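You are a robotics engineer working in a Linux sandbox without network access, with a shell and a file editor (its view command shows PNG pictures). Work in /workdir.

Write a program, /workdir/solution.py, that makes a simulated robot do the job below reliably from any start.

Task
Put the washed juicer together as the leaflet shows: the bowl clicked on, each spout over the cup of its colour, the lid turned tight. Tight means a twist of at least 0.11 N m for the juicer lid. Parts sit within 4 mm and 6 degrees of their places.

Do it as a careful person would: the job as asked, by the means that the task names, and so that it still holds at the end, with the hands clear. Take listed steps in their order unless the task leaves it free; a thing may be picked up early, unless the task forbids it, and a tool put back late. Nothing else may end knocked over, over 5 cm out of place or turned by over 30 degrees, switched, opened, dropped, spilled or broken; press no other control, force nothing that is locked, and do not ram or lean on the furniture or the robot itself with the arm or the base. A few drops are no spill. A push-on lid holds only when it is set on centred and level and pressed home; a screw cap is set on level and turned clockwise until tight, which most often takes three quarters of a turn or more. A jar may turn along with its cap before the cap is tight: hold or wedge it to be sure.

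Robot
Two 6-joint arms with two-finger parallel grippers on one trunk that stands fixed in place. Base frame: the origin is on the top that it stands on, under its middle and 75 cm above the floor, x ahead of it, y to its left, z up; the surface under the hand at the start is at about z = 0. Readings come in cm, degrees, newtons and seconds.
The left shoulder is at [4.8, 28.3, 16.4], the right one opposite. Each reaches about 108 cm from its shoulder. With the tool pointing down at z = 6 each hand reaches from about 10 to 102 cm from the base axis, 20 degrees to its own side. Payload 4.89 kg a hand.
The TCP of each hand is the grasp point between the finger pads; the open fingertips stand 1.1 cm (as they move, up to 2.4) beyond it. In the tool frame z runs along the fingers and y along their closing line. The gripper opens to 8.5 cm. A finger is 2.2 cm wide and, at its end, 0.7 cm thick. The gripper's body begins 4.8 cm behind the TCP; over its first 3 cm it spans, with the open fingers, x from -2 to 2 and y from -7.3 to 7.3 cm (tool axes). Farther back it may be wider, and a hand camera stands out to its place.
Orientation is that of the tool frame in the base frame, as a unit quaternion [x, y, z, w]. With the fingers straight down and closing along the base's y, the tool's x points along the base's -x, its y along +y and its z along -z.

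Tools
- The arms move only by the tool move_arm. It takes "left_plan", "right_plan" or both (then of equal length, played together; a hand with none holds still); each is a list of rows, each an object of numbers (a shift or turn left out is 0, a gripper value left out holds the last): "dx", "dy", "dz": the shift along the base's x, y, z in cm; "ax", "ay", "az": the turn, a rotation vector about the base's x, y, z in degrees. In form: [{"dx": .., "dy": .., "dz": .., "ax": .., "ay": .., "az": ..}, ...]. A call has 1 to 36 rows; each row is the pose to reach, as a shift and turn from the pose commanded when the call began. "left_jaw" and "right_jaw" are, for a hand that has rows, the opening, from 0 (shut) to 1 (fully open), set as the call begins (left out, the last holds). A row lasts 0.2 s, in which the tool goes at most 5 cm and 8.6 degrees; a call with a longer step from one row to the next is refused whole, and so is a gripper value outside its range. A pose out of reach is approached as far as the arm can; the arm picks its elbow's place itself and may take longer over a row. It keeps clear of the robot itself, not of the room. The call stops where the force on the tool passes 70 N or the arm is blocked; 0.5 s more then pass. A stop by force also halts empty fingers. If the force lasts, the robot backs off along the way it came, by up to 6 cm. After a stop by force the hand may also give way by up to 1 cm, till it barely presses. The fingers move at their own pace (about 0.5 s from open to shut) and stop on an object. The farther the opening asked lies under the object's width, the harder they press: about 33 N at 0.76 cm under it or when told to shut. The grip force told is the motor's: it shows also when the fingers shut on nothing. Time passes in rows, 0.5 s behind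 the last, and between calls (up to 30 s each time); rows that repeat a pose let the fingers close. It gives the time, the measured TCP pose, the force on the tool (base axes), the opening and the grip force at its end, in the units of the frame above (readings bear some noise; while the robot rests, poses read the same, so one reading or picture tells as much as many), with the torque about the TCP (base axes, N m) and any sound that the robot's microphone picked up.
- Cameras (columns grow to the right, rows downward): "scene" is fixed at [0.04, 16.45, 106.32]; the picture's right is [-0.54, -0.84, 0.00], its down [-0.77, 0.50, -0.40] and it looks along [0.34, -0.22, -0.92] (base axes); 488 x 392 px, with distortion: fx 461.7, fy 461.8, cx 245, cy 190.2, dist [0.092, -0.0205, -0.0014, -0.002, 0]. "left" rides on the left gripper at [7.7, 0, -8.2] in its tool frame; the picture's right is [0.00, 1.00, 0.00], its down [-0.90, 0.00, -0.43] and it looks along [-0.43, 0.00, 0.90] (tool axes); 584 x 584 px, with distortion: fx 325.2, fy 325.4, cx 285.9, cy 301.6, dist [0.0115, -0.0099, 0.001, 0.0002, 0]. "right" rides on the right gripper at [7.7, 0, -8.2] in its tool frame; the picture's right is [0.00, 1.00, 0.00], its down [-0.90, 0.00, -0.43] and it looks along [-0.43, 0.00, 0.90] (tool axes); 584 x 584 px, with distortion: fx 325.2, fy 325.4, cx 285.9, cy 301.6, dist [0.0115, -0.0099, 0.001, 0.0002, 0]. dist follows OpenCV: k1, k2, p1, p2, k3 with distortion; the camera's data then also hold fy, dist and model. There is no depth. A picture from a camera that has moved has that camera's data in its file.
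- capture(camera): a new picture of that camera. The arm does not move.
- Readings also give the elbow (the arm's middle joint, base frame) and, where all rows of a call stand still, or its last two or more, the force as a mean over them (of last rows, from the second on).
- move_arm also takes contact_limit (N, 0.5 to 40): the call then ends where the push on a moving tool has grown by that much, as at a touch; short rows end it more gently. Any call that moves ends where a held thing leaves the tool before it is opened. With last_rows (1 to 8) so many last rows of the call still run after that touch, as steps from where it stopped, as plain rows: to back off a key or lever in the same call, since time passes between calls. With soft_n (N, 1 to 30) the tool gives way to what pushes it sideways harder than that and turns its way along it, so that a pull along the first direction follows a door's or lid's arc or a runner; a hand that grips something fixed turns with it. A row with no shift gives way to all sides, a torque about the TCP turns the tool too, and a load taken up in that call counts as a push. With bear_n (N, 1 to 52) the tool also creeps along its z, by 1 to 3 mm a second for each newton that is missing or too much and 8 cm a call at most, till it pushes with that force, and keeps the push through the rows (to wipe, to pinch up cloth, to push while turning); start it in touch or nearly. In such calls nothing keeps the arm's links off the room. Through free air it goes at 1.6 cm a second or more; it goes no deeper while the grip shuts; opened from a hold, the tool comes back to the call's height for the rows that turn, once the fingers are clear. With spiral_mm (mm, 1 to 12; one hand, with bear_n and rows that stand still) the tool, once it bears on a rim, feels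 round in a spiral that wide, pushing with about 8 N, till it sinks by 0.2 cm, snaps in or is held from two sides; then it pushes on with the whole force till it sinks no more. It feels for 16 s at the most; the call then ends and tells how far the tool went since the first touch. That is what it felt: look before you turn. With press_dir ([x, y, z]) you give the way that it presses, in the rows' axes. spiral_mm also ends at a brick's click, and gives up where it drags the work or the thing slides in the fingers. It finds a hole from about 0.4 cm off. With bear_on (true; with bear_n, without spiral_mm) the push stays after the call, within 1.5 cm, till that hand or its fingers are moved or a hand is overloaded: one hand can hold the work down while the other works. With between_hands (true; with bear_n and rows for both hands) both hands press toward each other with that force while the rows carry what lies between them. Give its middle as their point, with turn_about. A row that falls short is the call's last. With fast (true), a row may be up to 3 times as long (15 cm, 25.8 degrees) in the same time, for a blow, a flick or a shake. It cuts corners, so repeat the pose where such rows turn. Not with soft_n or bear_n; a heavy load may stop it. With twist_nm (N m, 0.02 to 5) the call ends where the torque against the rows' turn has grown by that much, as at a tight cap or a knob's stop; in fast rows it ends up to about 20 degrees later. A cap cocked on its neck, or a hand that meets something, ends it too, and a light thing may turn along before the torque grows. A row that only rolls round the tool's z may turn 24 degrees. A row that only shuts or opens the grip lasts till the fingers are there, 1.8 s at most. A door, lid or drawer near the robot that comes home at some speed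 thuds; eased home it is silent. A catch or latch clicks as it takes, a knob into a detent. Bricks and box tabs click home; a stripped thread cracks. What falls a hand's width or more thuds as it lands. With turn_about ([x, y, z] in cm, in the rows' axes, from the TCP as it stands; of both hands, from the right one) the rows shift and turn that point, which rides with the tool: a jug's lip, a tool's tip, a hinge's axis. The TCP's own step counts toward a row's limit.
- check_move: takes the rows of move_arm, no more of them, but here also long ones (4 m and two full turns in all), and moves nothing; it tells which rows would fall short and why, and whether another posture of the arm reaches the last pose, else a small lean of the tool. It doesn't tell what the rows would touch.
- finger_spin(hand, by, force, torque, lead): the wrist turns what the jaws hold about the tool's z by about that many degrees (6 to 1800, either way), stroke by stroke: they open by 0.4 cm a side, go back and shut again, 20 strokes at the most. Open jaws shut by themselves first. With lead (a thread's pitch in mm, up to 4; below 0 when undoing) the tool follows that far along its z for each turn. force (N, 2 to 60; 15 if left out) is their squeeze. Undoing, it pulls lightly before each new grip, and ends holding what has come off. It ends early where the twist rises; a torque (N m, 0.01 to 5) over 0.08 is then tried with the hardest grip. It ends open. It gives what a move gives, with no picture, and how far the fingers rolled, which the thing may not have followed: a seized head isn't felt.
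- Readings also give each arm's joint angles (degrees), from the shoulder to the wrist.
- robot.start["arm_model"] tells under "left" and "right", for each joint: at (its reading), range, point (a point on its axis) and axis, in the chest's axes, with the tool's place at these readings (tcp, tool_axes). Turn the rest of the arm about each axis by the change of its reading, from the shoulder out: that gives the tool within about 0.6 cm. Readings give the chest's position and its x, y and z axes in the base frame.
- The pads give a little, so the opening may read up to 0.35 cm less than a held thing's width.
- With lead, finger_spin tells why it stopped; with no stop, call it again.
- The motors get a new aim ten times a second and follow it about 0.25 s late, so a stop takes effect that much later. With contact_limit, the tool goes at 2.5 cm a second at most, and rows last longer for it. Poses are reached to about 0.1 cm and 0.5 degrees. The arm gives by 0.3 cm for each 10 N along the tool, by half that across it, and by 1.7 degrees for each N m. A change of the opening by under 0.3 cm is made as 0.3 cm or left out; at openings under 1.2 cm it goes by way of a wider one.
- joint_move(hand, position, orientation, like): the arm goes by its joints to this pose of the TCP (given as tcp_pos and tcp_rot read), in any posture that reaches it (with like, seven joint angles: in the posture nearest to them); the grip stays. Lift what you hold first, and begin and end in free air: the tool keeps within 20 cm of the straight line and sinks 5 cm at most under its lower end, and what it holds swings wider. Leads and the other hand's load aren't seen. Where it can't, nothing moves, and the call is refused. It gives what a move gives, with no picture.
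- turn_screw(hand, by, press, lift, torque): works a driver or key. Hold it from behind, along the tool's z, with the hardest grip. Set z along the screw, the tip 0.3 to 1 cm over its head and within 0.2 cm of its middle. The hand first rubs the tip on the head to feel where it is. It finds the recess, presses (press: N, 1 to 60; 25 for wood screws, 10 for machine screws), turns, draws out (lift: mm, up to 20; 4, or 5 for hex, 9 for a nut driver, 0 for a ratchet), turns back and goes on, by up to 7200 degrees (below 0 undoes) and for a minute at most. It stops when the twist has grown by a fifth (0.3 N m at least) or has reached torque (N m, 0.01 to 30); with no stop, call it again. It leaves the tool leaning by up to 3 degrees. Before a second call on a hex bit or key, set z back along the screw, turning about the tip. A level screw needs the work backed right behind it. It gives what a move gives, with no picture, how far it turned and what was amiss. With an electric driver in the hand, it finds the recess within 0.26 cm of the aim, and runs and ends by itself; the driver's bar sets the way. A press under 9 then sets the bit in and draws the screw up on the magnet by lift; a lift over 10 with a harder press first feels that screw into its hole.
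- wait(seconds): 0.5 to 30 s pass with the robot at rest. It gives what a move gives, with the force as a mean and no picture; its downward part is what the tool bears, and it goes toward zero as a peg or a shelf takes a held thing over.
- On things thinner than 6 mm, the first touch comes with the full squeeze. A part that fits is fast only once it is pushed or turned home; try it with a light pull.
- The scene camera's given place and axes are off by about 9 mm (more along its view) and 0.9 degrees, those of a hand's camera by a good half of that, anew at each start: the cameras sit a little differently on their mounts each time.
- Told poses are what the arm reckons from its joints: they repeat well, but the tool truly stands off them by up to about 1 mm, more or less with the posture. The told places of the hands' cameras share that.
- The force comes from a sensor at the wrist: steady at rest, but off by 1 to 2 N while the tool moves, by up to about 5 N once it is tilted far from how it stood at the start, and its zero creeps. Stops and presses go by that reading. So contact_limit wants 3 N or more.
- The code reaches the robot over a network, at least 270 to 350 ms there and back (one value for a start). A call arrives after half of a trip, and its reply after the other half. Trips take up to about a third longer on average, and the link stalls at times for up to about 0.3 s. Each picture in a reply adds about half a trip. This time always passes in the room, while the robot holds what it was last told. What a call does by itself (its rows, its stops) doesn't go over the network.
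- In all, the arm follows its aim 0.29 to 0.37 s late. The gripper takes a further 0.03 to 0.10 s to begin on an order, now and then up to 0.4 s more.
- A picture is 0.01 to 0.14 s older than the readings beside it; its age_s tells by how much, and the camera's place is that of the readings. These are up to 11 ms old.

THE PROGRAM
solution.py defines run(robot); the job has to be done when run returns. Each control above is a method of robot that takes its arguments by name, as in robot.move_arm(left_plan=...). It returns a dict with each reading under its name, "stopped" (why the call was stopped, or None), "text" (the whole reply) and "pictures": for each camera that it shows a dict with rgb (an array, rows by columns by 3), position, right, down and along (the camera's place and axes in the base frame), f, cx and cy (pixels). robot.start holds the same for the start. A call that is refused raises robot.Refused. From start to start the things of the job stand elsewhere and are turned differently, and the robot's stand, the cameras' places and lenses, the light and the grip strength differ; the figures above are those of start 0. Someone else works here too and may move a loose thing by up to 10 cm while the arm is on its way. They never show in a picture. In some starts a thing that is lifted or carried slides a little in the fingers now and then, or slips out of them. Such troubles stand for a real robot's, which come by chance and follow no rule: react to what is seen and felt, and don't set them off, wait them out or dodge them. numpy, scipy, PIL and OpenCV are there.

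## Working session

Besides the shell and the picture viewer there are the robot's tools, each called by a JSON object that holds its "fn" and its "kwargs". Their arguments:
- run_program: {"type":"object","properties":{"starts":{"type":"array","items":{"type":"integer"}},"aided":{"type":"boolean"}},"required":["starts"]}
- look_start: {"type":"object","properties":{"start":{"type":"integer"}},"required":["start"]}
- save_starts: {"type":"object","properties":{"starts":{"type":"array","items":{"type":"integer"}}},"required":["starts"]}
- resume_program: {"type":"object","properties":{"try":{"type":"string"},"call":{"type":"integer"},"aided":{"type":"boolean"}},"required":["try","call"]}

Start 0 reads:
clock: 0.0
left_tcp_pos: [50.41, 24.64, 34.69]
left_tcp_rot: [0.0, 1.0, 0.0, 0.0]
left_force: [0.0, 0.0, 0.0]
left_torque: [0.0, 0.0, 0.0]
left_gripper_width: 8.53
left_grip_force: 0.1
left_joint angles: [5.0, -4.6, 0.0, 94.5, 89.8, 90.0, 5.1]
left_elbow: [2.49, 41.62, 58.8]
right_tcp_pos: [46.54, -9.18, 37.5]
right_tcp_rot: [0.0, 1.0, 0.0, 0.0]
right_force: [0.0, 0.0, 0.0]
right_torque: [0.0, 0.0, 0.0]
right_gripper_width: 8.53
right_grip_force: 0.0
right_joint angles: [24.1, 1.8, 0.0, 84.1, 85.8, 90.0, 24.1]
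right_elbow: [6.89, -40.8, 58.91]
chest position: [0.01, 0.01, 16.4]
chest axes: [[1.0, 0.0, 0.0], [0.0, 1.0, 0.0], [0.0, 0.0, 1.0]]
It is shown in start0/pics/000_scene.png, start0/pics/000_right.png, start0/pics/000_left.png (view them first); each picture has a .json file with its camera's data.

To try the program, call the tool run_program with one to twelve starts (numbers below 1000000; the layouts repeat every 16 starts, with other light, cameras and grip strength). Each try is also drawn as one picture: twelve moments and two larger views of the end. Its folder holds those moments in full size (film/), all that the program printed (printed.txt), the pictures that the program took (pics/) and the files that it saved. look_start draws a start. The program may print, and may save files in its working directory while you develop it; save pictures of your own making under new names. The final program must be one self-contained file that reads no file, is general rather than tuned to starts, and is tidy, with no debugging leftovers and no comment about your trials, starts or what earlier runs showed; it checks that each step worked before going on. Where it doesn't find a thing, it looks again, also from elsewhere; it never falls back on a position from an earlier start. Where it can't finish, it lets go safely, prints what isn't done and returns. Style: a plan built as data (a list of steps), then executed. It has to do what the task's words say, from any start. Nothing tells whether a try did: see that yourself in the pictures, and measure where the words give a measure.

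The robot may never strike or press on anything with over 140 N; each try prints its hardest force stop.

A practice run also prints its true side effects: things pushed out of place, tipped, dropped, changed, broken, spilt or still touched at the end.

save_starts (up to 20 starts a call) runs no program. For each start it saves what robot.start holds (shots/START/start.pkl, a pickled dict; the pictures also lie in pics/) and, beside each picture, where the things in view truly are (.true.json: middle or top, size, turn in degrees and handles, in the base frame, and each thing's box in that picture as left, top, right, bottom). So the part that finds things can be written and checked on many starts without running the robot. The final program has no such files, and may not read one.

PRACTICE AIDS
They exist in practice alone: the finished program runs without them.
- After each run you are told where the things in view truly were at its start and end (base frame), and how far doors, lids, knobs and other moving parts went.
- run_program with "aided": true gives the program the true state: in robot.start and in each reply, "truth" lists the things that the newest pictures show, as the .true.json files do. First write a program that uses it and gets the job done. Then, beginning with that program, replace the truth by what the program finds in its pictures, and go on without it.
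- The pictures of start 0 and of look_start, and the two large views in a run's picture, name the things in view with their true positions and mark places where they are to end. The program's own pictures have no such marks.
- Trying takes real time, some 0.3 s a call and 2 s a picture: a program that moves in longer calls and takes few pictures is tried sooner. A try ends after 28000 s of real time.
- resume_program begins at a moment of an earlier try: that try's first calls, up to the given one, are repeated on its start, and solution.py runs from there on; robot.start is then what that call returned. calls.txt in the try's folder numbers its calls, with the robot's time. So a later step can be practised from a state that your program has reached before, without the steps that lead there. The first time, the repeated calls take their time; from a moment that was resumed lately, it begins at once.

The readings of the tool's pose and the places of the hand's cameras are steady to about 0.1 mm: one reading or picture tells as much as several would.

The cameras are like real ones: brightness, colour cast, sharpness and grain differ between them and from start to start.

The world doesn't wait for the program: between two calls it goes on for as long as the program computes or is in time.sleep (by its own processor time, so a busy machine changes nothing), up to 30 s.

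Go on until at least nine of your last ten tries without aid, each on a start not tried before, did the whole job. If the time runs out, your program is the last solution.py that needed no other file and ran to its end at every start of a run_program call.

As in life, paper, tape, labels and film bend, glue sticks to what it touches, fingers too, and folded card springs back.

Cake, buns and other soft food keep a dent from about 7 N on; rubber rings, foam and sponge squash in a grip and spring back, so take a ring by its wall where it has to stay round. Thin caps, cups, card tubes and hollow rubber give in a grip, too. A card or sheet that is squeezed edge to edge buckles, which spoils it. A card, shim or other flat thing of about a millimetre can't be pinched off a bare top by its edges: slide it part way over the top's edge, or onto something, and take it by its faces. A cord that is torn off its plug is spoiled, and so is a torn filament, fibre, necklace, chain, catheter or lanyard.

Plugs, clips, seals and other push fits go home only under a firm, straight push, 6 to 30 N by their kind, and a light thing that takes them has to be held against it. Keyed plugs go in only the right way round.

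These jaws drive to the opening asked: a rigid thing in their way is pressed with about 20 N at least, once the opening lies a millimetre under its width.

```bash
cd /workdir; ls -laR . | head -50; cat start0/pics/*.json; nproc; free -g; python3 -c "import cv2, scipy, numpy; print(cv2.__version__, scipy.__version__, numpy.__version__)"
```

```text
.:
total 16
drwxr-xr-x  4 agent agent 4096 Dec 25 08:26 .
drwxr-xr-x 22 root  root  4096 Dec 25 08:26 ..
drwxr-xr-x  2 agent agent 4096 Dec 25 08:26 pics
drwxr-xr-x  3 agent agent 4096 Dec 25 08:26 start0

./pics:
total 8
drwxr-xr-x 2 agent agent 4096 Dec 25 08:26 .
drwxr-xr-x 4 agent agent 4096 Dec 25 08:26 ..

./start0:
total 12
drwxr-xr-x 3 agent agent 4096 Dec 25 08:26 .
drwxr-xr-x 4 agent agent 4096 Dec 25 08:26 ..
drwxr-xr-x 2 agent agent 4096 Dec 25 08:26 pics

./start0/pics:
total 1116
drwxr-xr-x 2 agent agent   4096 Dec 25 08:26 .
drwxr-xr-x 3 agent agent   4096 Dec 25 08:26 ..
-rw-r--r-- 1 agent agent    271 Jan  1  1970 000_left.json
-rw-r--r-- 1 agent agent 421724 Jan  1  1970 000_left.png
-rw-r--r-- 1 agent agent    269 Jan  1  1970 000_right.json
-rw-r--r-- 1 agent agent 409524 Jan  1  1970 000_right.png
-rw-r--r-- 1 agent agent    272 Jan  1  1970 000_scene.json
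-rw-r--r-- 1 agent agent 289781 Jan  1  1970 000_scene.png
{"position": [42.72, 24.52, 42.77], "right": [-0.0006, 1.0, -0.0009], "down": [0.9025, 0.0009, 0.4307], "along": [0.4307, -0.0006, -0.9025], "f": 325.2, "cx": 285.9, "cy": 301.6, "fy": 325.4, "dist": [0.0115, -0.0099, 0.001, 0.0002, 0], "model": "radial", "age_s": 0.107}{"position": [38.85, -9.28, 45.62], "right": [-0.0004, 1.0, -0.001], "down": [0.9027, 0.0007, 0.4303], "along": [0.4303, -0.0007, -0.9027], "f": 325.2, "cx": 285.9, "cy": 301.6, "fy": 325.4, "dist": [0.0115, -0.0099, 0.001, 0.0002, 0], "model": "radial", "age_s": 0.11}{"position": [0.04, 16.45, 106.32], "right": [-0.5419, -0.8405, 0.0], "down": [-0.769, 0.4958, -0.4035], "along": [0.3391, -0.2186, -0.915], "f": 461.7, "cx": 245.0, "cy": 190.2, "fy": 461.8, "dist": [0.092, -0.0205, -0.0014, -0.002, 0], "model": "radial", "age_s": 0.105}2
               total        used        free      shared  buff/cache   available
Mem:               3           0           3           0           0           3
Swap:              0           0           0
4.12.0 1.16.1 2.3.5
```

View /workdir/start0/pics/000_scene.png

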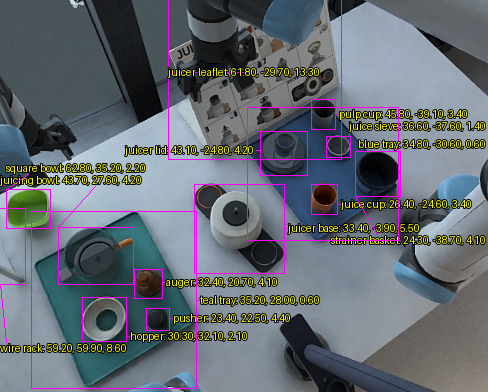

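View /workdir/start0/pics/000_right.png

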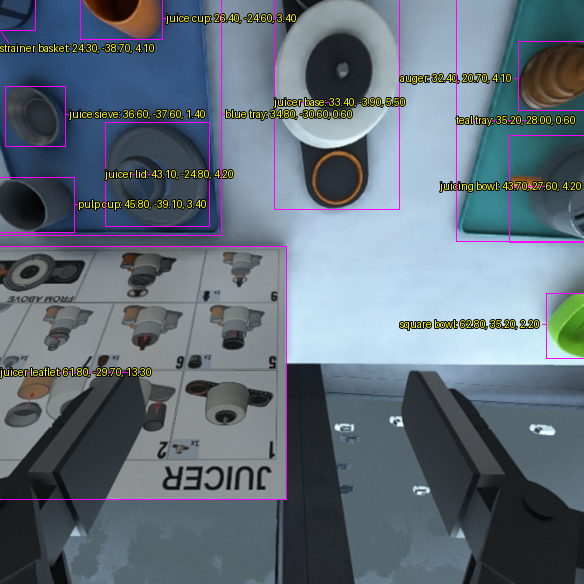

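View /workdir/start0/pics/000_left.png

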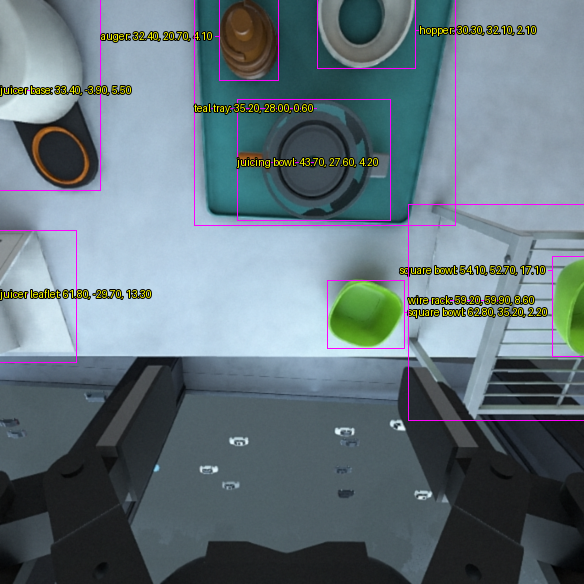

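{"fn": "save_starts", "kwargs": {"starts": [0,1,2,3,4,5,6,7,8,9,10,11,12,13,14,15]}}

```text
shots/0: start.pkl, pics/000_scene.true.json, pics/000_right.true.json, pics/000_left.true.json
shots/1: start.pkl, pics/000_scene.true.json, pics/000_right.true.json, pics/000_left.true.json
shots/2: start.pkl, pics/000_scene.true.json, pics/000_right.true.json, pics/000_left.true.json
shots/3: start.pkl, pics/000_scene.true.json, pics/000_right.true.json, pics/000_left.true.json
shots/4: start.pkl, pics/000_scene.true.json, pics/000_right.true.json, pics/000_left.true.json
shots/5: start.pkl, pics/000_scene.true.json, pics/000_right.true.json, pics/000_left.true.json
shots/6: start.pkl, pics/000_scene.true.json, pics/000_right.true.json, pics/000_left.true.json
shots/7: start.pkl, pics/000_scene.true.json, pics/000_right.true.json, pics/000_left.true.json
shots/8: start.pkl, pics/000_scene.true.json, pics/000_right.true.json, pics/000_left.true.json
shots/9: start.pkl, pics/000_scene.true.json, pics/000_right.true.json, pics/000_left.true.json
shots/10: start.pkl, pics/000_scene.true.json, pics/000_right.true.json, pics/000_left.true.json
shots/11: start.pkl, pics/000_scene.true.json, pics/000_right.true.json, pics/000_left.true.json
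shots/12: start.pkl, pics/000_scene.true.json, pics/000_right.true.json, pics/000_left.true.json
shots/13: start.pkl, pics/000_scene.true.json, pics/000_right.true.json, pics/000_left.true.json
shots/14: start.pkl, pics/000_scene.true.json, pics/000_right.true.json, pics/000_left.true.json
shots/15: start.pkl, pics/000_scene.true.json, pics/000_right.true.json, pics/000_left.true.json
```

{"fn": "look_start", "kwargs": {"start": 1}}

```text
clock: 0.0
left_tcp_pos: [57.49, 42.61, 36.33]
left_tcp_rot: [0.0, 1.0, 0.0, 0.001]
left_force: [0.0, 0.0, 0.0]
left_torque: [0.0, 0.0, 0.0]
left_gripper_width: 8.52
left_grip_force: 0.0
left_joint angles: [-15.8, 0.7, 0.0, 86.9, 87.7, 90.0, -15.8]
left_elbow: [6.7, 41.51, 58.91]
right_tcp_pos: [46.5, -9.71, 36.3]
right_tcp_rot: [0.0, 1.0, 0.0, 0.001]
right_force: [0.0, 0.0, 0.0]
right_torque: [0.0, 0.0, 0.0]
right_gripper_width: 8.52
right_grip_force: 0.1
right_joint angles: [23.6, 1.1, 0.0, 86.6, 87.8, 90.0, 23.6]
right_elbow: [6.51, -40.99, 58.89]
chest position: [0.0, -0.01, 16.39]
chest axes: [[1.0, 0.0, 0.0], [0.0, 1.0, 0.0], [0.0, 0.0, 1.0]]
pictures: runs/002_start1/pics/000_scene.png, runs/002_start1/pics/000_right.png, runs/002_start1/pics/000_left.png
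```

```bash
cd /workdir; ls shots/0 shots/0/pics; cat shots/0/pics/000_scene.true.json; echo; python3 -c "
import pickle
d=pickle.load(open('shots/0/start.pkl','rb'))
for k,v in d.items():
    if k=='pictures':
        for c,p in v.items(): print(c,{a:(b if a!='rgb' else b.shape) for a,b in p.items()})
    else: print(k,repr(v))
"
python3 -c "
import cv2,numpy as np
for n,rng in enumerate([range(0,6),range(6,12),range(10,16)]):
    ims=[cv2.resize(cv2.imread(f'shots/{i}/pics/000_scene.png'),None,fx=1.3,fy=1.3,interpolation=cv2.INTER_CUBIC) for i in rng]
    cv2.imwrite(f'pics/sc{n}.png',np.vstack([np.hstack(ims[:3]),np.hstack(ims[3:])]))
"
```

```text
shots/0:
pics
start.pkl

shots/0/pics:
000_left.json
000_left.png
000_left.true.json
000_right.json
000_right.png
000_right.true.json
000_scene.json
000_scene.png
000_scene.true.json
{"time_s": 0.0, "things": [{"name": "juicer base", "centre": [33.4, -3.9, 5.5], "size": [27.0, 12.4, 11.0], "yaw": 9.0, "tilt": 0, "foot_top_z": [0.0, 11.0], "box": [194, 184, 284, 273]}, {"name": "juice cup", "centre": [26.4, -24.6, 3.4], "size": [5.8, 5.8, 6.0], "yaw": 61.0, "tilt": 0, "foot_top_z": [0.4, 6.4], "box": [311, 184, 337, 214]}, {"name": "pulp cup", "centre": [45.8, -39.1, 3.4], "size": [5.8, 5.8, 6.0], "yaw": -90.0, "tilt": 0, "foot_top_z": [0.4, 6.4], "box": [311, 99, 335, 129]}, {"name": "juice sieve", "centre": [36.6, -37.6, 1.4], "size": [5.9, 5.9, 2.0], "yaw": -90.0, "tilt": 0, "foot_top_z": [0.4, 2.4], "box": [326, 136, 350, 157]}, {"name": "hopper", "centre": [30.3, 32.1, 2.1], "size": [9.1, 9.1, 3.3], "yaw": -15.0, "tilt": 0, "foot_top_z": [0.4, 3.7], "box": [82, 297, 126, 341]}, {"name": "strainer basket", "centre": [24.3, -38.7, 4.1], "size": [9.9, 9.9, 7.3], "yaw": 40.0, "tilt": 0, "foot_top_z": [0.4, 7.7], "box": [355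, 151, 400, 196]}, {"name": "auger", "centre": [32.4, 20.7, 4.1], "size": [6.1, 6.0, 7.4], "yaw": -93.0, "tilt": 0, "foot_top_z": [0.4, 7.8], "box": [134, 269, 162, 298]}, {"name": "pusher", "centre": [23.4, 22.5, 4.4], "size": [4.5, 4.5, 8.0], "yaw": -93.0, "tilt": 0, "foot_top_z": [0.4, 8.4], "box": [146, 308, 169, 330]}, {"name": "juicing bowl", "centre": [43.7, 27.6, 4.2], "size": [17.6, 11.2, 7.5], "yaw": -93.0, "tilt": 0, "foot_top_z": [0.4, 7.9], "box": [58, 227, 133, 284]}, {"name": "juicer lid", "centre": [43.1, -24.8, 4.2], "size": [12.2, 12.2, 7.5], "yaw": -90.0, "tilt": 0, "foot_top_z": [0.4, 7.9], "box": [260, 131, 307, 175]}, {"name": "square bowl", "centre": [54.1, 52.7, 17.1], "size": [9.4, 9.4, 4.4], "yaw": -78.0, "tilt": 0, "foot_top_z": [14.9, 19.3]}, {"name": "square bowl", "centre": [62.8, 35.2, 2.2], "size": [9.4, 9.4, 4.4], "yaw": -113.0, "tilt": 0, "foot_top_z": [0.0, 4.4], "box": [6, 189, 50, 228]}, {"name": "teal tray", "centre": [35.2, 28.0, 0.6], "size": [26.0, 31.0, 1.1], "yaw": -93.0, "tilt": 0, "foot_top_z": [0.0, 1.1], "box": [31, 211, 196, 388]}, {"name": "juicer leaflet", "centre": [61.8, -29.7, 13.3], "size": [42.0, 19.3, 26.5], "yaw": -90.0, "tilt": 0, "foot_top_z": [0.0, 26.5], "box": [168, -14, 341, 159]}, {"name": "wire rack", "centre": [59.2, 59.9, 8.6], "size": [33.0, 21.1, 17.1], "yaw": -90.0, "tilt": 0, "foot_top_z": [0.0, 17.1], "box": [-12, 208, 25, 284]}, {"name": "blue tray", "centre": [34.8, -30.6, 0.6], "size": [26.0, 31.0, 1.1], "yaw": -90.0, "tilt": 0, "foot_top_z": [0.0, 1.1], "box": [247, 107, 398, 240]}]}
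stopped None
text 'clock: 0.0\nleft_tcp_pos: [50.41, 24.64, 34.69]\nleft_tcp_rot: [0.0, 1.0, 0.0, 0.0]\nleft_force: [0.0, 0.0, 0.0]\nleft_torque: [0.0, 0.0, 0.0]\nleft_gripper_width: 8.53\nleft_grip_force: 0.1\nleft_joint angles: [5.0, -4.6, 0.0, 94.5, 89.8, 90.0, 5.1]\nleft_elbow: [2.49, 41.62, 58.8]\nright_tcp_pos: [46.54, -9.18, 37.5]\nright_tcp_rot: [0.0, 1.0, 0.0, 0.0]\nright_force: [0.0, 0.0, 0.0]\nright_torque: [0.0, 0.0, 0.0]\nright_gripper_width: 8.53\nright_grip_force: 0.0\nright_joint angles: [24.1, 1.8, 0.0, 84.1, 85.8, 90.0, 24.1]\nright_elbow: [6.89, -40.8, 58.91]\nchest position: [0.01, 0.01, 16.4]\nchest axes: [[1.0, 0.0, 0.0], [0.0, 1.0, 0.0], [0.0, 0.0, 1.0]]'
clock 0.0
left_tcp_pos [50.41, 24.64, 34.69]
left_tcp_rot [0.0, 1.0, 0.0, 0.0]
left_force [0.0, 0.0, 0.0]
left_torque [0.0, 0.0, 0.0]
left_gripper_width 8.53
left_grip_force 0.1
left_joint angles [5.0, -4.6, 0.0, 94.5, 89.8, 90.0, 5.1]
left_elbow [2.49, 41.62, 58.8]
right_tcp_pos [46.54, -9.18, 37.5]
right_tcp_rot [0.0, 1.0, 0.0, 0.0]
right_force [0.0, 0.0, 0.0]
right_torque [0.0, 0.0, 0.0]
right_gripper_width 8.53
right_grip_force 0.0
right_joint angles [24.1, 1.8, 0.0, 84.1, 85.8, 90.0, 24.1]
right_elbow [6.89, -40.8, 58.91]
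chest position [0.01, 0.01, 16.4]
chest axes [[1.0, 0.0, 0.0], [0.0, 1.0, 0.0], [0.0, 0.0, 1.0]]
scene {'position': array([4.0000e-02, 1.6450e+01, 1.0632e+02]), 'right': array([-0.5419, -0.8405,  0.    ]), 'down': array([-0.769 ,  0.4958, -0.4035]), 'along': array([ 0.3391, -0.2186, -0.915 ]), 'f': 461.7, 'cx': 245.0, 'cy': 190.2, 'fy': 461.8, 'dist': array([ 0.092 , -0.0205, -0.0014, -0.002 ,  0.    ]), 'model': 'radial', 'age_s': 0.105, 'rgb': (392, 488, 3)}
right {'position': array([38.85, -9.28, 45.62]), 'right': array([-4.e-04,  1.e+00, -1.e-03]), 'down': array([9.027e-01, 7.000e-04, 4.303e-01]), 'along': array([ 4.303e-01, -7.000e-04, -9.027e-01]), 'f': 325.2, 'cx': 285.9, 'cy': 301.6, 'fy': 325.4, 'dist': array([ 0.0115, -0.0099,  0.001 ,  0.0002,  0.    ]), 'model': 'radial', 'age_s': 0.11, 'rgb': (584, 584, 3)}
left {'position': array([42.72, 24.52, 42.77]), 'right': array([-6.e-04,  1.e+00, -9.e-04]), 'down': array([9.025e-01, 9.000e-04, 4.307e-01]), 'along': array([ 4.307e-01, -6.000e-04, -9.025e-01]), 'f': 325.2, 'cx': 285.9, 'cy': 301.6, 'fy': 325.4, 'dist': array([ 0.0115, -0.0099,  0.001 ,  0.0002,  0.    ]), 'model': 'radial', 'age_s': 0.107, 'rgb': (584, 584, 3)}
arm_model {'left': {'at': [5.03, -4.64, 0.0, 94.45, 89.8, 89.98, 5.05], 'range': [[-170.0, 170.0], [-95.0, 112.0], [0.0, 0.0], [2.0, 164.0], [-66.0, 273.0], [-170.0, 170.0], [-175.0, 175.0]], 'point': [[6.0, 42.0, 0.0], [4.79, 28.25, 0.0], [4.79, 28.25, 0.0], [2.52, 41.6, 42.36], [41.57, 38.17, 42.49], [40.45, 25.52, 42.49], [50.41, 24.64, 32.49]], 'axis': [[0.0, 0.0, -1.0], [0.0877, 0.9961, 0.0], [0.0, 0.0, 0.0], [0.0877, 0.9961, 0.0], [-0.0877, -0.9961, 0.0], [0.9961, -0.0877, -0.0003], [0.0003, 0.0003, 1.0]], 'slides': [False, False, False, False, False, False, False], 'tcp': [50.41, 24.63, 18.28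], 'tool_axes': [[-1.0, -0.0004, 0.0003], [-0.0004, 1.0, -0.0003], [-0.0003, -0.0003, -1.0]]}, 'right': {'at': [24.09, 1.79, 0.0, 84.06, 85.79, 90.0, 24.09], 'range': [[-170.0, 170.0], [-95.0, 112.0], [0.0, 0.0], [2.0, 164.0], [-66.0, 273.0], [-170.0, 170.0], [-175.0, 175.0]], 'point': [[6.0, -42.0, 0.0], [0.37, -29.4, 0.0], [0.37, -29.4, 0.0], [6.92, -40.82, 42.48], [42.62, -24.86, 45.32], [37.43, -13.27, 45.32], [46.55, -9.19, 35.31]], 'axis': [[0.0, 0.0, 1.0], [-0.4082, 0.9129, 0.0], [0.0, 0.0, 0.0], [-0.4082, 0.9129, 0.0], [0.4082, -0.9129, 0.0], [-0.9129, -0.4082, 0.0009], [-0.0008, -0.0004, -1.0]], 'slides': [False, False, False, False, False, False, False], 'tcp': [46.54, -9.19, 21.11], 'tool_axes': [[-1.0, -0.0001, 0.0008], [-0.0001, 1.0, -0.0004], [-0.0008, -0.0004, -1.0]]}}
```

View /workdir/pics/sc0.png

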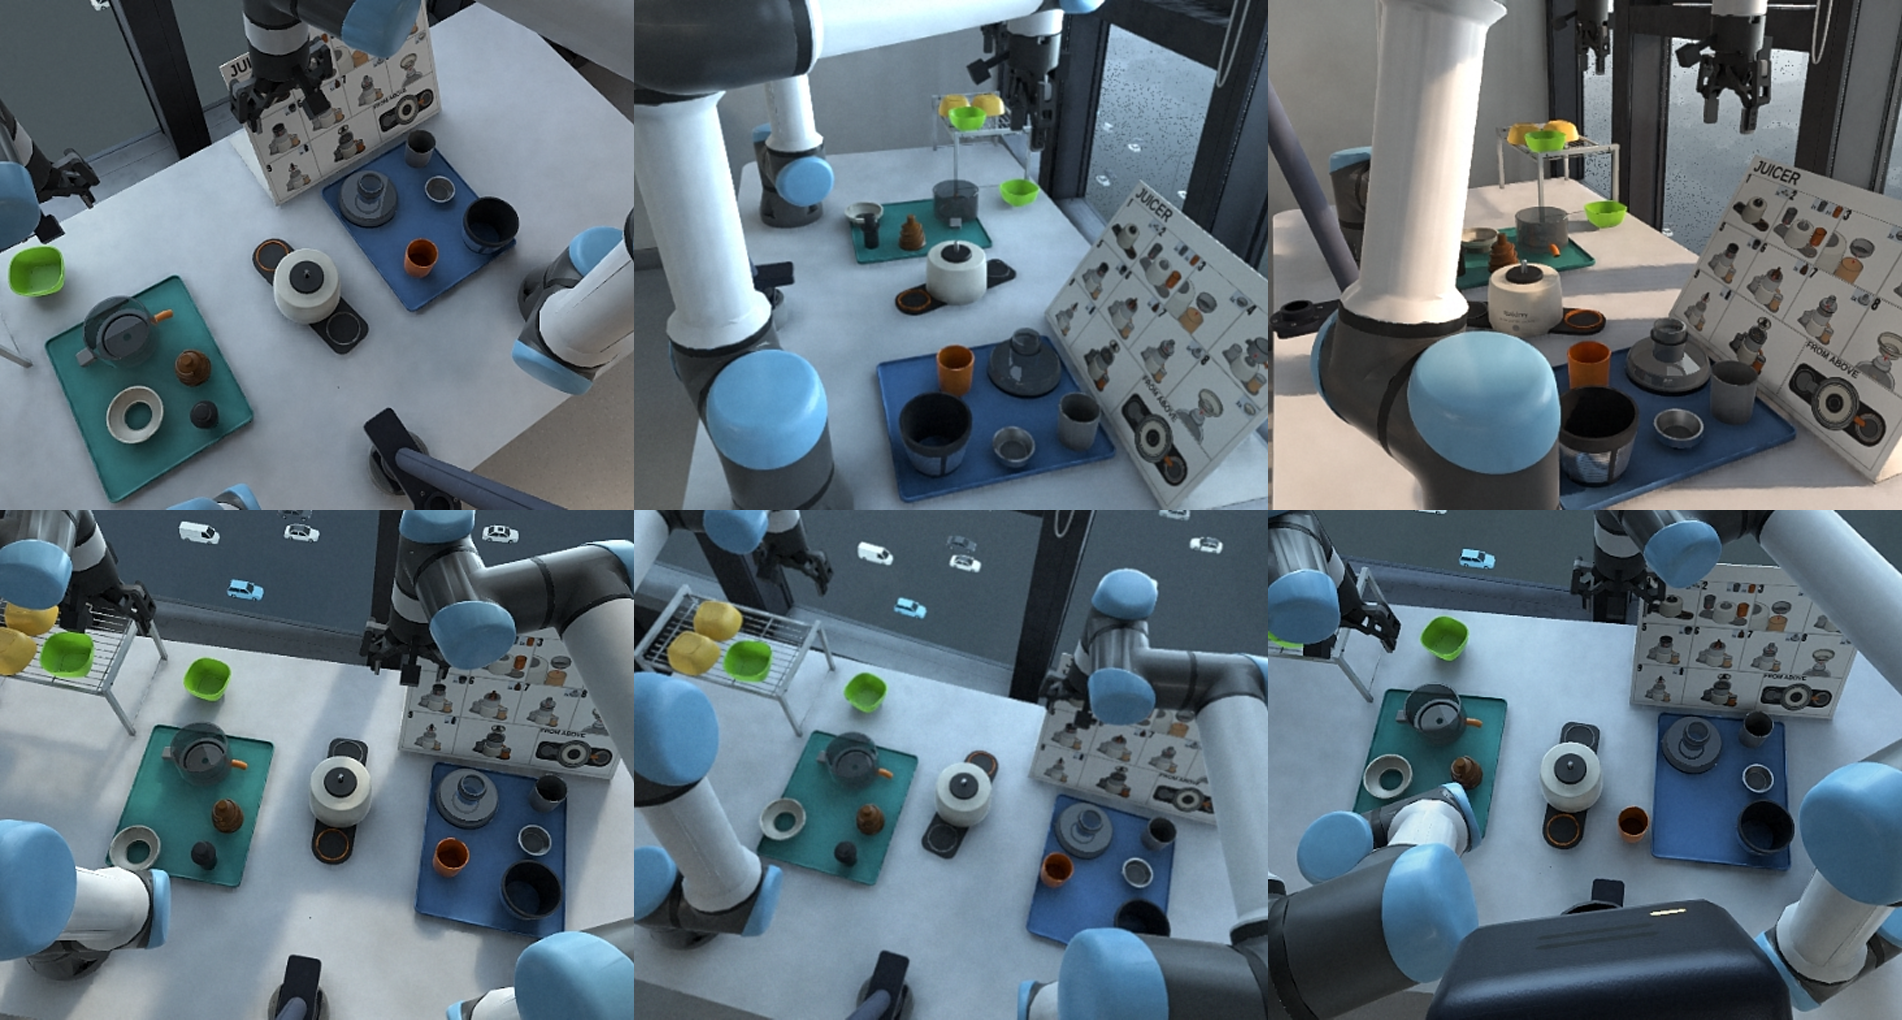

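View /workdir/pics/sc1.png

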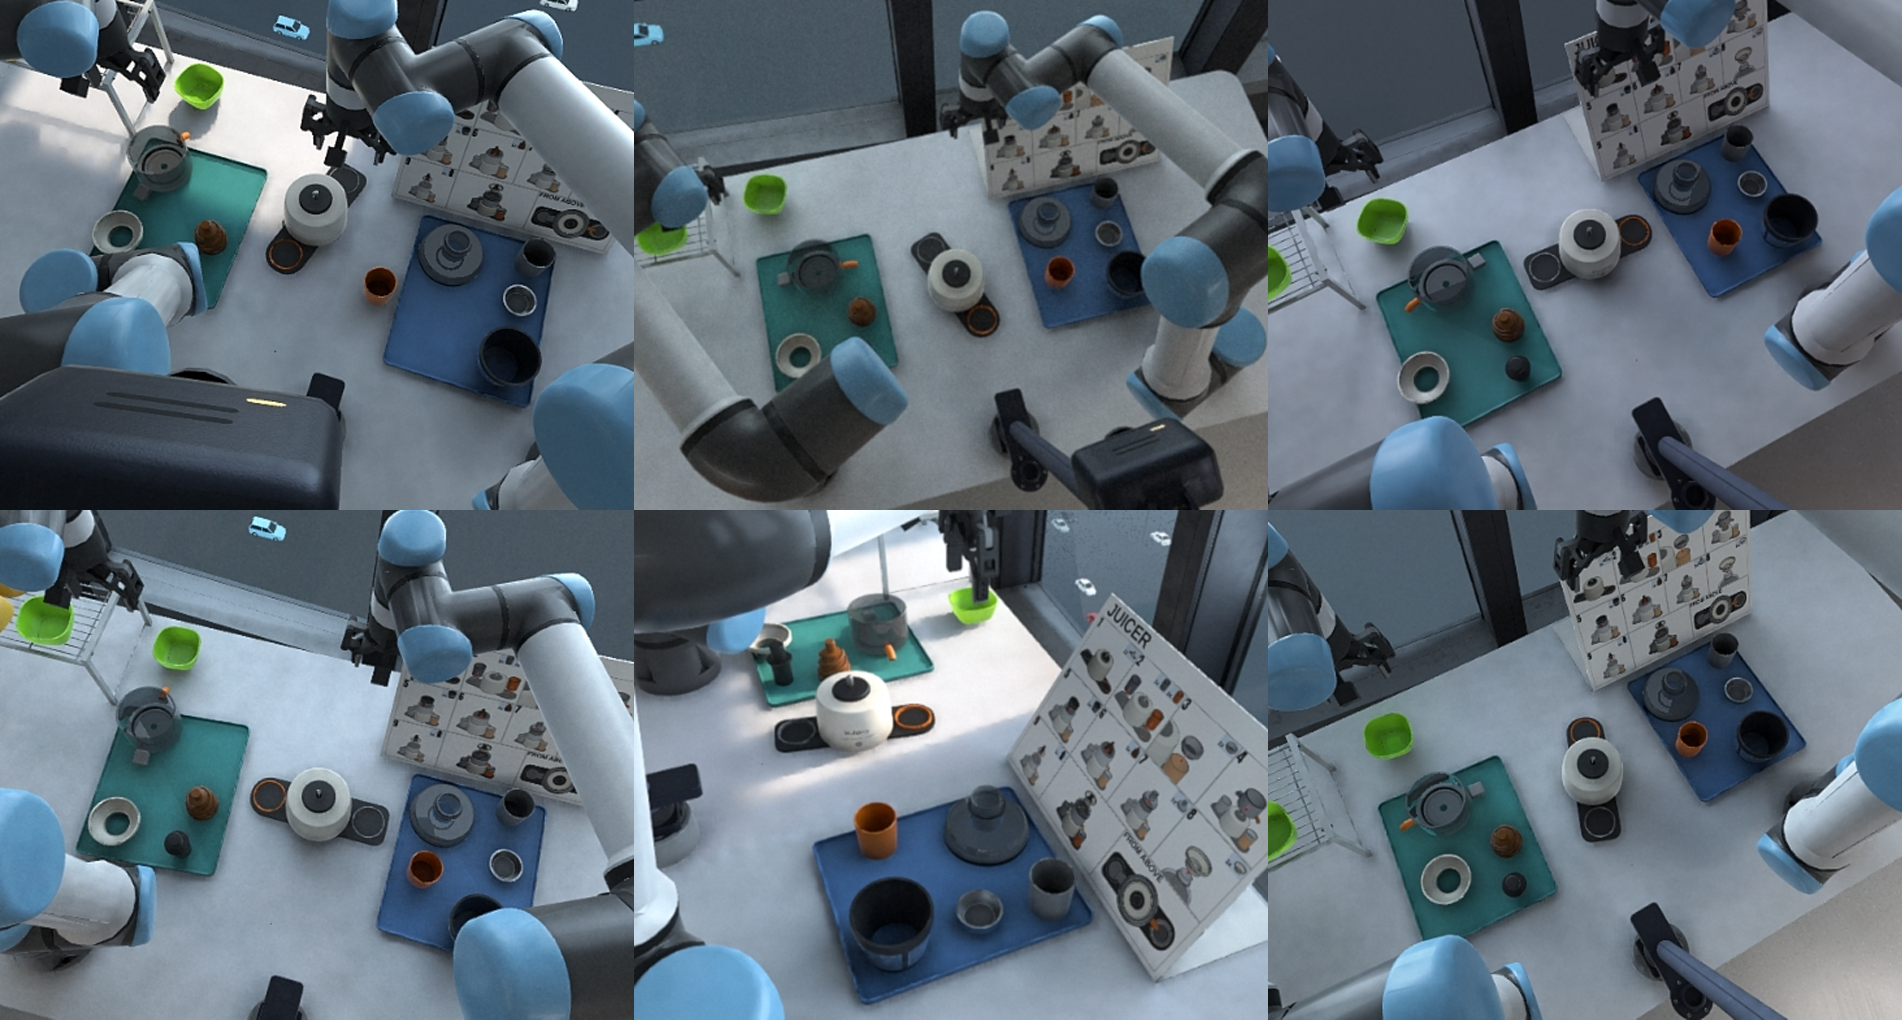

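```bash
cd /workdir; python3 -c "
import json,pickle
for i in range(16):
    th={}
    for c in ['scene','left','right']:
        for t in json.load(open(f'shots/{i}/pics/000_{c}.true.json'))['things']:
            th[t['name']+(str(t['centre']) if t['name'] in ('square bowl',) else '')]=t
    d=pickle.load(open(f'shots/{i}/start.pkl','rb'))
    print(i,d['left_tcp_pos'],d['right_tcp_pos'],d['pictures']['scene']['position'])
    print('   ','; '.join(f\"{t['name'].replace('juicer ','').replace('juicing ','').replace(' basket','')} {t['centre'][0]},{t['centre'][1]} y{t['yaw']:.0f}\"+(f' T{t[\"tilt\"]}' if t['tilt'] else '') for n,t in sorted(th.items())))
"; python3 -c "
import json,collections
S=collections.defaultdict(set)
for i in range(16):
    for c in ['scene','left','right']:
        for t in json.load(open(f'/workdir/shots/{i}/pics/000_{c}.true.json'))['things']:
            S[t['name']].add((tuple(t['size']),tuple(t['foot_top_z'])))
for k,v in S.items(): print(k,sorted(v))
"
```

```text
0 [50.41, 24.64, 34.69] [46.54, -9.18, 37.5] [4.0000e-02 1.6450e+01 1.0632e+02]
    auger 32.4,20.7 y-93; blue tray 34.8,-30.6 y-90; hopper 30.3,32.1 y-15; juice cup 26.4,-24.6 y61; juice sieve 36.6,-37.6 y-90; base 33.4,-3.9 y9; leaflet 61.8,-29.7 y-90; lid 43.1,-24.8 y-90; bowl 43.7,27.6 y-93; pulp cup 45.8,-39.1 y-90; pusher 23.4,22.5 y-93; square bowl 54.1,52.7 y-78; square bowl 62.8,35.2 y-113; strainer 24.3,-38.7 y40; teal tray 35.2,28.0 y-93; wire rack 59.2,59.9 y-90
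1 [57.49, 42.61, 36.33] [46.5, -9.71, 36.3] [ 14.77 -89.2   66.99]
    auger 32.3,19.9 y-90; hopper 23.0,32.9 y70; juice cup 31.2,-25.1 y98; juice sieve 36.0,-39.7 y135; base 38.1,1.5 y-161; leaflet 61.6,-32.1 y-90; lid 43.1,-24.8 y-90; bowl 45.3,30.6 y75; pulp cup 45.8,-39.1 y-90; pusher 23.3,21.4 y-90; square bowl 53.9,52.4 y-80; square bowl 53.9,65.4 y-98 T179; square bowl 63.4,64.8 y-83 T180; square bowl 63.5,35.1 y-72; strainer 25.4,-37.4 y-90; wire rack 59.3,59.5 y-92
2 [60.72, 53.27, 34.57] [55.78, -6.23, 32.55] [ -3.63 -84.88  50.73]
    auger 27.9,25.0 y-91; hopper 26.2,37.4 y69; juice cup 25.9,-19.2 y21; juice sieve 31.6,-32.6 y-90; base 25.1,4.1 y-34; leaflet 56.8,-26.6 y-90; lid 38.1,-19.8 y-90; bowl 39.0,32.3 y-91; pulp cup 40.5,-31.3 y88; pusher 18.9,26.6 y-91; square bowl 49.5,70.1 y-96 T179; square bowl 50.0,57.1 y-78; square bowl 58.3,40.8 y-88; square bowl 59.0,69.8 y-81 T180; strainer 20.4,-32.4 y-90; wire rack 55.0,64.4 y-90
3 [49.17, 37.43, 34.57] [46.51, -9.52, 36.32] [ -7.68  -7.55 111.31]
    auger 31.7,20.3 y-91; hopper 22.2,35.2 y-82; juice cup 29.6,-22.3 y51; juice sieve 36.3,-37.7 y-92; base 39.5,-0.6 y-180; leaflet 61.8,-31.6 y-90; lid 43.2,-25.1 y-92; bowl 42.8,27.6 y-91; pulp cup 45.4,-39.4 y-92; pusher 22.8,22.0 y-91; square bowl 52.8,53.1 y-81; square bowl 53.1,66.2 y-99 T179; square bowl 61.2,31.5 y-100; square bowl 62.5,65.3 y-85 T180; strainer 25.4,-35.8 y84; wire rack 58.3,60.0 y-93
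4 [65.62, 37.67, 30.52] [52.29, -20.29, 29.73] [ -3.2  -10.75 112.  ]
    auger 32.3,14.9 y-90; hopper 27.1,32.0 y-113; juice cup 31.6,-25.2 y79; juice sieve 36.4,-41.3 y-26; base 42.5,-2.9 y-11; leaflet 61.8,-36.6 y-90; lid 42.8,-29.7 y-92; bowl 43.3,22.3 y-90; pulp cup 45.1,-44.1 y-92; pusher 23.3,16.4 y-90; square bowl 53.2,59.7 y-97 T179; square bowl 53.3,46.7 y-79; square bowl 62.1,26.3 y-108; square bowl 62.7,59.2 y-83 T180; strainer 24.8,-41.8 y-92; wire rack 58.6,53.8 y-91
5 [36.83, 42.33, 31.19] [47.39, 2.65, 31.62] [-12.11   1.8  108.08]
    auger 27.3,29.9 y-90; hopper 24.7,44.3 y1; juice cup 19.3,-3.7 y175; juice sieve 31.6,-27.6 y-90; base 27.7,8.9 y177; leaflet 56.6,-22.3 y-90; lid 38.1,-14.8 y-90; bowl 38.3,37.3 y-90; pulp cup 41.4,-26.8 y-116; pusher 18.3,31.4 y-90; square bowl 47.4,74.9 y-97 T179; square bowl 47.6,61.9 y-79; square bowl 57.4,39.4 y-114; strainer 20.4,-27.4 y-90; teal tray 29.8,37.4 y-90; wire rack 52.8,69.0 y-91
6 [36.57, 42.56, 30.43] [38.25, 6.91, 27.73] [-11.6   -3.95 107.16]
    auger 27.3,29.9 y-90; hopper 22.5,46.2 y76; juice cup 26.9,-3.5 y74; juice sieve 32.6,-28.4 y77; base 38.2,12.3 y162; leaflet 56.8,-21.6 y-90; lid 38.1,-14.8 y-90; bowl 39.2,44.5 y-10; pulp cup 40.8,-29.1 y-90; pusher 18.3,31.4 y-90; square bowl 49.2,75.7 y-96 T179; square bowl 49.7,62.7 y-78; square bowl 58.6,44.2 y-107; strainer 20.4,-27.4 y-90; teal tray 29.8,37.4 y-90; wire rack 54.8,69.9 y-90
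7 [48.55, 47.98, 35.27] [55.79, -6.13, 27.65] [-11.67  15.04 146.21]
    auger 32.3,24.9 y-90; blue tray 34.8,-25.6 y-90; hopper 25.8,39.2 y-90; juice cup 29.9,-18.6 y-53; juice sieve 36.6,-32.6 y-90; base 33.7,3.5 y-159; leaflet 61.5,-30.0 y-90; lid 43.1,-19.8 y-90; bowl 43.3,32.3 y-90; pulp cup 45.8,-34.1 y-90; square bowl 52.5,71.4 y-97 T179; square bowl 52.8,58.4 y-79; square bowl 62.0,70.9 y-82 T180; square bowl 63.9,40.2 y-109; strainer 25.4,-32.4 y-90; wire rack 58.0,65.5 y-91
8 [53.96, 27.78, 31.56] [52.93, -18.59, 31.36] [ -0.51  13.19 109.19]
    auger 32.3,14.9 y-90; hopper 30.0,32.1 y-67; juice cup 28.5,-30.3 y126; juice sieve 36.6,-42.6 y-90; base 39.5,-6.2 y-93; leaflet 61.8,-36.6 y-90; lid 43.1,-29.8 y-90; bowl 45.4,22.3 y100; pulp cup 45.8,-44.1 y-90; pusher 23.3,16.4 y-90; square bowl 53.6,47.2 y-75; square bowl 62.0,60.3 y-78 T180; square bowl 62.7,28.2 y-129; strainer 25.4,-42.4 y-90; teal tray 34.8,22.4 y-90; wire rack 58.3,54.7 y-87
9 [54.44, 43.27, 30.62] [56.02, -2.96, 27.76] [  3.55  -5.82 112.03]
    auger 33.3,25.0 y-85; hopper 25.7,38.7 y-85; juice cup 31.2,-18.1 y95; juice sieve 36.4,-32.4 y-91; base 38.3,3.3 y90; leaflet 61.8,-26.6 y-90; lid 43.2,-19.8 y-91; bowl 46.3,39.4 y3; pulp cup 47.1,-32.1 y86; pusher 24.2,25.7 y-85; square bowl 54.1,71.2 y-96 T179; square bowl 54.6,58.2 y-78; square bowl 63.6,70.9 y-81 T180; square bowl 63.7,40.3 y-84; strainer 23.9,-28.3 y-80; wire rack 59.6,65.4 y-90
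10 [47.59, 59.96, 27.7] [47.38, 2.44, 30.52] [ 15.41 -74.56  75.14]
    auger 32.3,29.9 y-90; hopper 22.7,42.3 y115; juice cup 27.9,-12.6 y112; juice sieve 36.5,-28.8 y-90; base 32.0,14.0 y-10; leaflet 61.9,-23.5 y-90; lid 42.9,-16.0 y-90; bowl 43.3,37.4 y-90; pulp cup 45.7,-30.3 y-90; pusher 23.3,31.4 y-90; square bowl 54.0,75.1 y-96 T179; square bowl 54.5,62.0 y-78; square bowl 63.5,74.7 y-81 T180; square bowl 64.0,39.6 y-89; strainer 25.3,-28.7 y-90; wire rack 59.5,69.3 y-90
11 [55.79, 23.9, 33.84] [53.55, -17.04, 37.25] [  3.52  12.16 108.14]
    auger 31.4,15.5 y-94; hopper 30.0,28.2 y46; juice cup 31.4,-26.9 y33; juice sieve 36.6,-42.6 y-90; base 35.2,-5.9 y-20; leaflet 61.8,-36.6 y-90; lid 43.1,-29.8 y-90; bowl 43.5,23.4 y90; pulp cup 45.8,-44.1 y-90; pusher 22.5,17.6 y-94; square bowl 47.4,48.3 y-78; square bowl 61.9,26.6 y-100; strainer 24.7,-38.6 y-1; teal tray 34.4,22.8 y-94; wire rack 52.5,55.5 y-90
12 [40.85, 47.23, 28.66] [47.46, 1.43, 27.9] [ -1.81  19.63 111.15]
    auger 27.3,24.9 y-90; hopper 25.2,40.7 y-67; juice cup 19.2,-20.1 y137; juice sieve 31.3,-32.4 y-90; base 31.2,7.7 y-5; leaflet 56.8,-26.6 y-90; lid 36.3,-20.3 y-90; bowl 38.3,32.3 y-90; pulp cup 40.5,-34.0 y-90; square bowl 48.8,69.8 y-98 T179; square bowl 48.9,56.8 y-80; square bowl 58.3,69.2 y-83 T180; square bowl 58.8,39.3 y-71; strainer 18.4,-30.9 y87; teal tray 29.8,32.4 y-90; wire rack 54.2,63.8 y-92
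13 [55.47, 35.97, 31.05] [53.37, -17.41, 28.24] [  -0.92 -110.04   87.59]
    auger 32.3,19.9 y-90; blue tray 34.8,-30.6 y-90; hopper 28.0,33.8 y-137; juice cup 22.3,-21.1 y116; juice sieve 36.6,-37.6 y-90; base 33.9,-2.2 y-33; leaflet 61.8,-31.6 y-90; lid 43.1,-24.8 y-90; bowl 43.3,27.4 y-90; pulp cup 44.0,-40.2 y97; pusher 23.3,21.4 y-90; square bowl 52.9,51.4 y-77; square bowl 61.7,64.2 y-80 T180; square bowl 62.7,32.5 y-84; strainer 23.6,-38.1 y-94; wire rack 57.9,58.7 y-89
14 [47.68, 42.66, 34.54] [55.83, -5.79, 28.39] [ 14.51 -80.46  67.9 ]
    auger 32.3,24.9 y-90; hopper 23.1,42.2 y-87; juice cup 29.4,-21.2 y43; juice sieve 36.6,-32.6 y-90; base 35.2,-2.7 y2; leaflet 61.8,-26.6 y-90; lid 43.1,-19.8 y-90; bowl 43.3,32.3 y-90; pulp cup 45.8,-34.1 y-90; pusher 23.3,26.4 y-90; square bowl 45.4,70.0 y-90 T179; square bowl 47.3,57.1 y-72; square bowl 54.9,70.7 y-75 T180; square bowl 65.9,40.4 y-89; strainer 25.4,-32.4 y-90; wire rack 51.6,64.9 y-84
15 [51.66, 42.32, 32.87] [55.61, -7.39, 33.87] [ -4.69 -12.49 107.06]
    auger 27.1,25.4 y-90; hopper 23.6,37.9 y-89; juice cup 25.8,-16.4 y40; juice sieve 31.6,-32.6 y-90; base 25.7,0.8 y179; leaflet 56.8,-26.2 y-91; lid 38.1,-19.8 y-90; bowl 39.5,38.2 y15; pulp cup 40.8,-34.1 y-90; pusher 18.1,27.0 y-90; square bowl 46.6,71.0 y-93 T179; square bowl 47.7,58.0 y-75; square bowl 56.1,71.1 y-79 T180; square bowl 60.3,39.0 y-86; teal tray 29.7,32.9 y-90; wire rack 52.5,65.4 y-88
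juicer base [((27.0, 12.4, 11.0), (0.0, 11.0))]
juice cup [((5.8, 5.8, 6.0), (0.0, 6.0)), ((5.8, 5.8, 6.0), (0.4, 6.4))]
pulp cup [((5.8, 5.8, 6.0), (0.4, 6.4))]
juice sieve [((5.9, 5.9, 2.0), (0.4, 2.4))]
hopper [((9.1, 9.1, 3.3), (0.4, 3.7))]
strainer basket [((9.9, 9.9, 7.3), (0.4, 7.7))]
auger [((6.1, 6.0, 7.4), (0.4, 7.8))]
pusher [((4.5, 4.5, 8.0), (0.4, 8.4))]
juicing bowl [((17.6, 11.2, 7.5), (0.4, 7.9))]
juicer lid [((12.2, 12.2, 7.5), (0.4, 7.9))]
square bowl [((9.4, 9.4, 4.4), (0.0, 4.4)), ((9.4, 9.4, 4.4), (14.9, 19.3)), ((9.4, 9.4, 4.4), (14.9, 19.5))]
teal tray [((26.0, 31.0, 1.1), (0.0, 1.1))]
juicer leaflet [((42.0, 19.3, 26.5), (0.0, 26.5))]
wire rack [((33.0, 21.1, 17.1), (0.0, 17.1))]
blue tray [((26.0, 31.0, 1.1), (0.0, 1.1))]
```

```bash
mkdir -p /workdir/dev; cd /workdir; cat > dev/lib0.py <<'EOF'
import numpy as np, pickle, cv2
from scipy.spatial.transform import Rotation as Rot
DOWN = Rot.from_quat([0,1,0,0])
def yawrot(yaw, pitch=0):
    return Rot.from_euler('z',yaw,degrees=True)*Rot.from_euler('y',-pitch,degrees=True)*DOWN
class R:
    def __init__(s, robot):
        s.r=robot; s.last=robot.start; s.n=0
        s.cmd={h:(np.array(robot.start[h+'_tcp_pos']),Rot.from_quat(robot.start[h+'_tcp_rot'])) for h in('left','right')}
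    def sync(s,h):
        s.cmd[h]=(np.array(s.last[h+'_tcp_pos']),Rot.from_quat(s.last[h+'_tcp_rot']))
    def go(s,h,p=None,rot=None,jaw=None,step=4.0,astep=8.0,hold=0,**kw):
        p0,r0=s.cmd[h]
        p=p0 if p is None else np.array(p,float); rot=r0 if rot is None else rot
        rv=(rot*r0.inv()).as_rotvec(degrees=True); d=p-p0
        n=int(max(1,np.ceil(np.linalg.norm(d)/step),np.ceil(np.linalg.norm(rv)/astep)))
        rows=[dict(zip(['dx','dy','dz','ax','ay','az'],map(float,np.r_[d,rv]*(i+1)/n))) for i in range(n)]
        rows+=[rows[-1]]*hold
        a={h+'_plan':rows}
        if jaw is not None: a[h+'_jaw']=jaw
        s.last=s.r.move_arm(**a,**kw)
        s.cmd[h]=(p,rot)
        if s.last['stopped']:
            print('STOPPED',s.last['stopped']); s.sync(h)
        return s.last
    def cap(s,cam,name):
        r=s.r.capture(camera=cam); p=r['pictures'][cam]
        pickle.dump(dict(p,truth=r.get('truth'),tcp=s.last.get(cam+'_tcp_pos'),rot=s.last.get(cam+'_tcp_rot')),open(f'{name}.pkl','wb'))
        cv2.imwrite(f'{name}.png',p['rgb'][:,:,::-1])
        return r
    def look(s,h,target,dist,yaw,elev,name):
        """camera looks at target from dist; elev: angle of view from vertical"""
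        rot=yawrot(yaw,elev-25.5)
        along=rot.apply([-0.43,0,0.903]); cam=np.array(target)-dist*along
        p=cam-rot.apply([7.7,0,-8.2])
        s.go(h,p,rot,hold=1)
        return s.cap(h,name)
EOF
cat > solution.py <<'EOF'
import sys; sys.path.insert(0,'/workdir/dev')
from lib0 import *
def run(robot):
    r=R(robot)
    print([k for k in dir(robot) if not k.startswith('__')])
    x=r.go('right',[40,-30,36],hold=1)
    print(x['text']); print(x.keys(), x['pictures'].keys())
    x=r.look('right',[58.5,-29.7,16],32,0,58,'leaf_all')
    print(x['text']); print(x.keys())
    for i,y in enumerate([-19,-30,-41]):
        r.look('right',[62,y,23.5],18,0,55,f'leaf_t{i}')
    for i,y in enumerate([-41,-30,-19]):
        r.look('right',[58.5,y,15.5],18,0,55,f'leaf_m{i}')
    for i,y in enumerate([-19,-30,-41]):
        r.look('right',[56,y,9.5],19,0,50,f'leaf_b{i}')
    print(r.last['text'])
EOF
```

```text
(no output)
```

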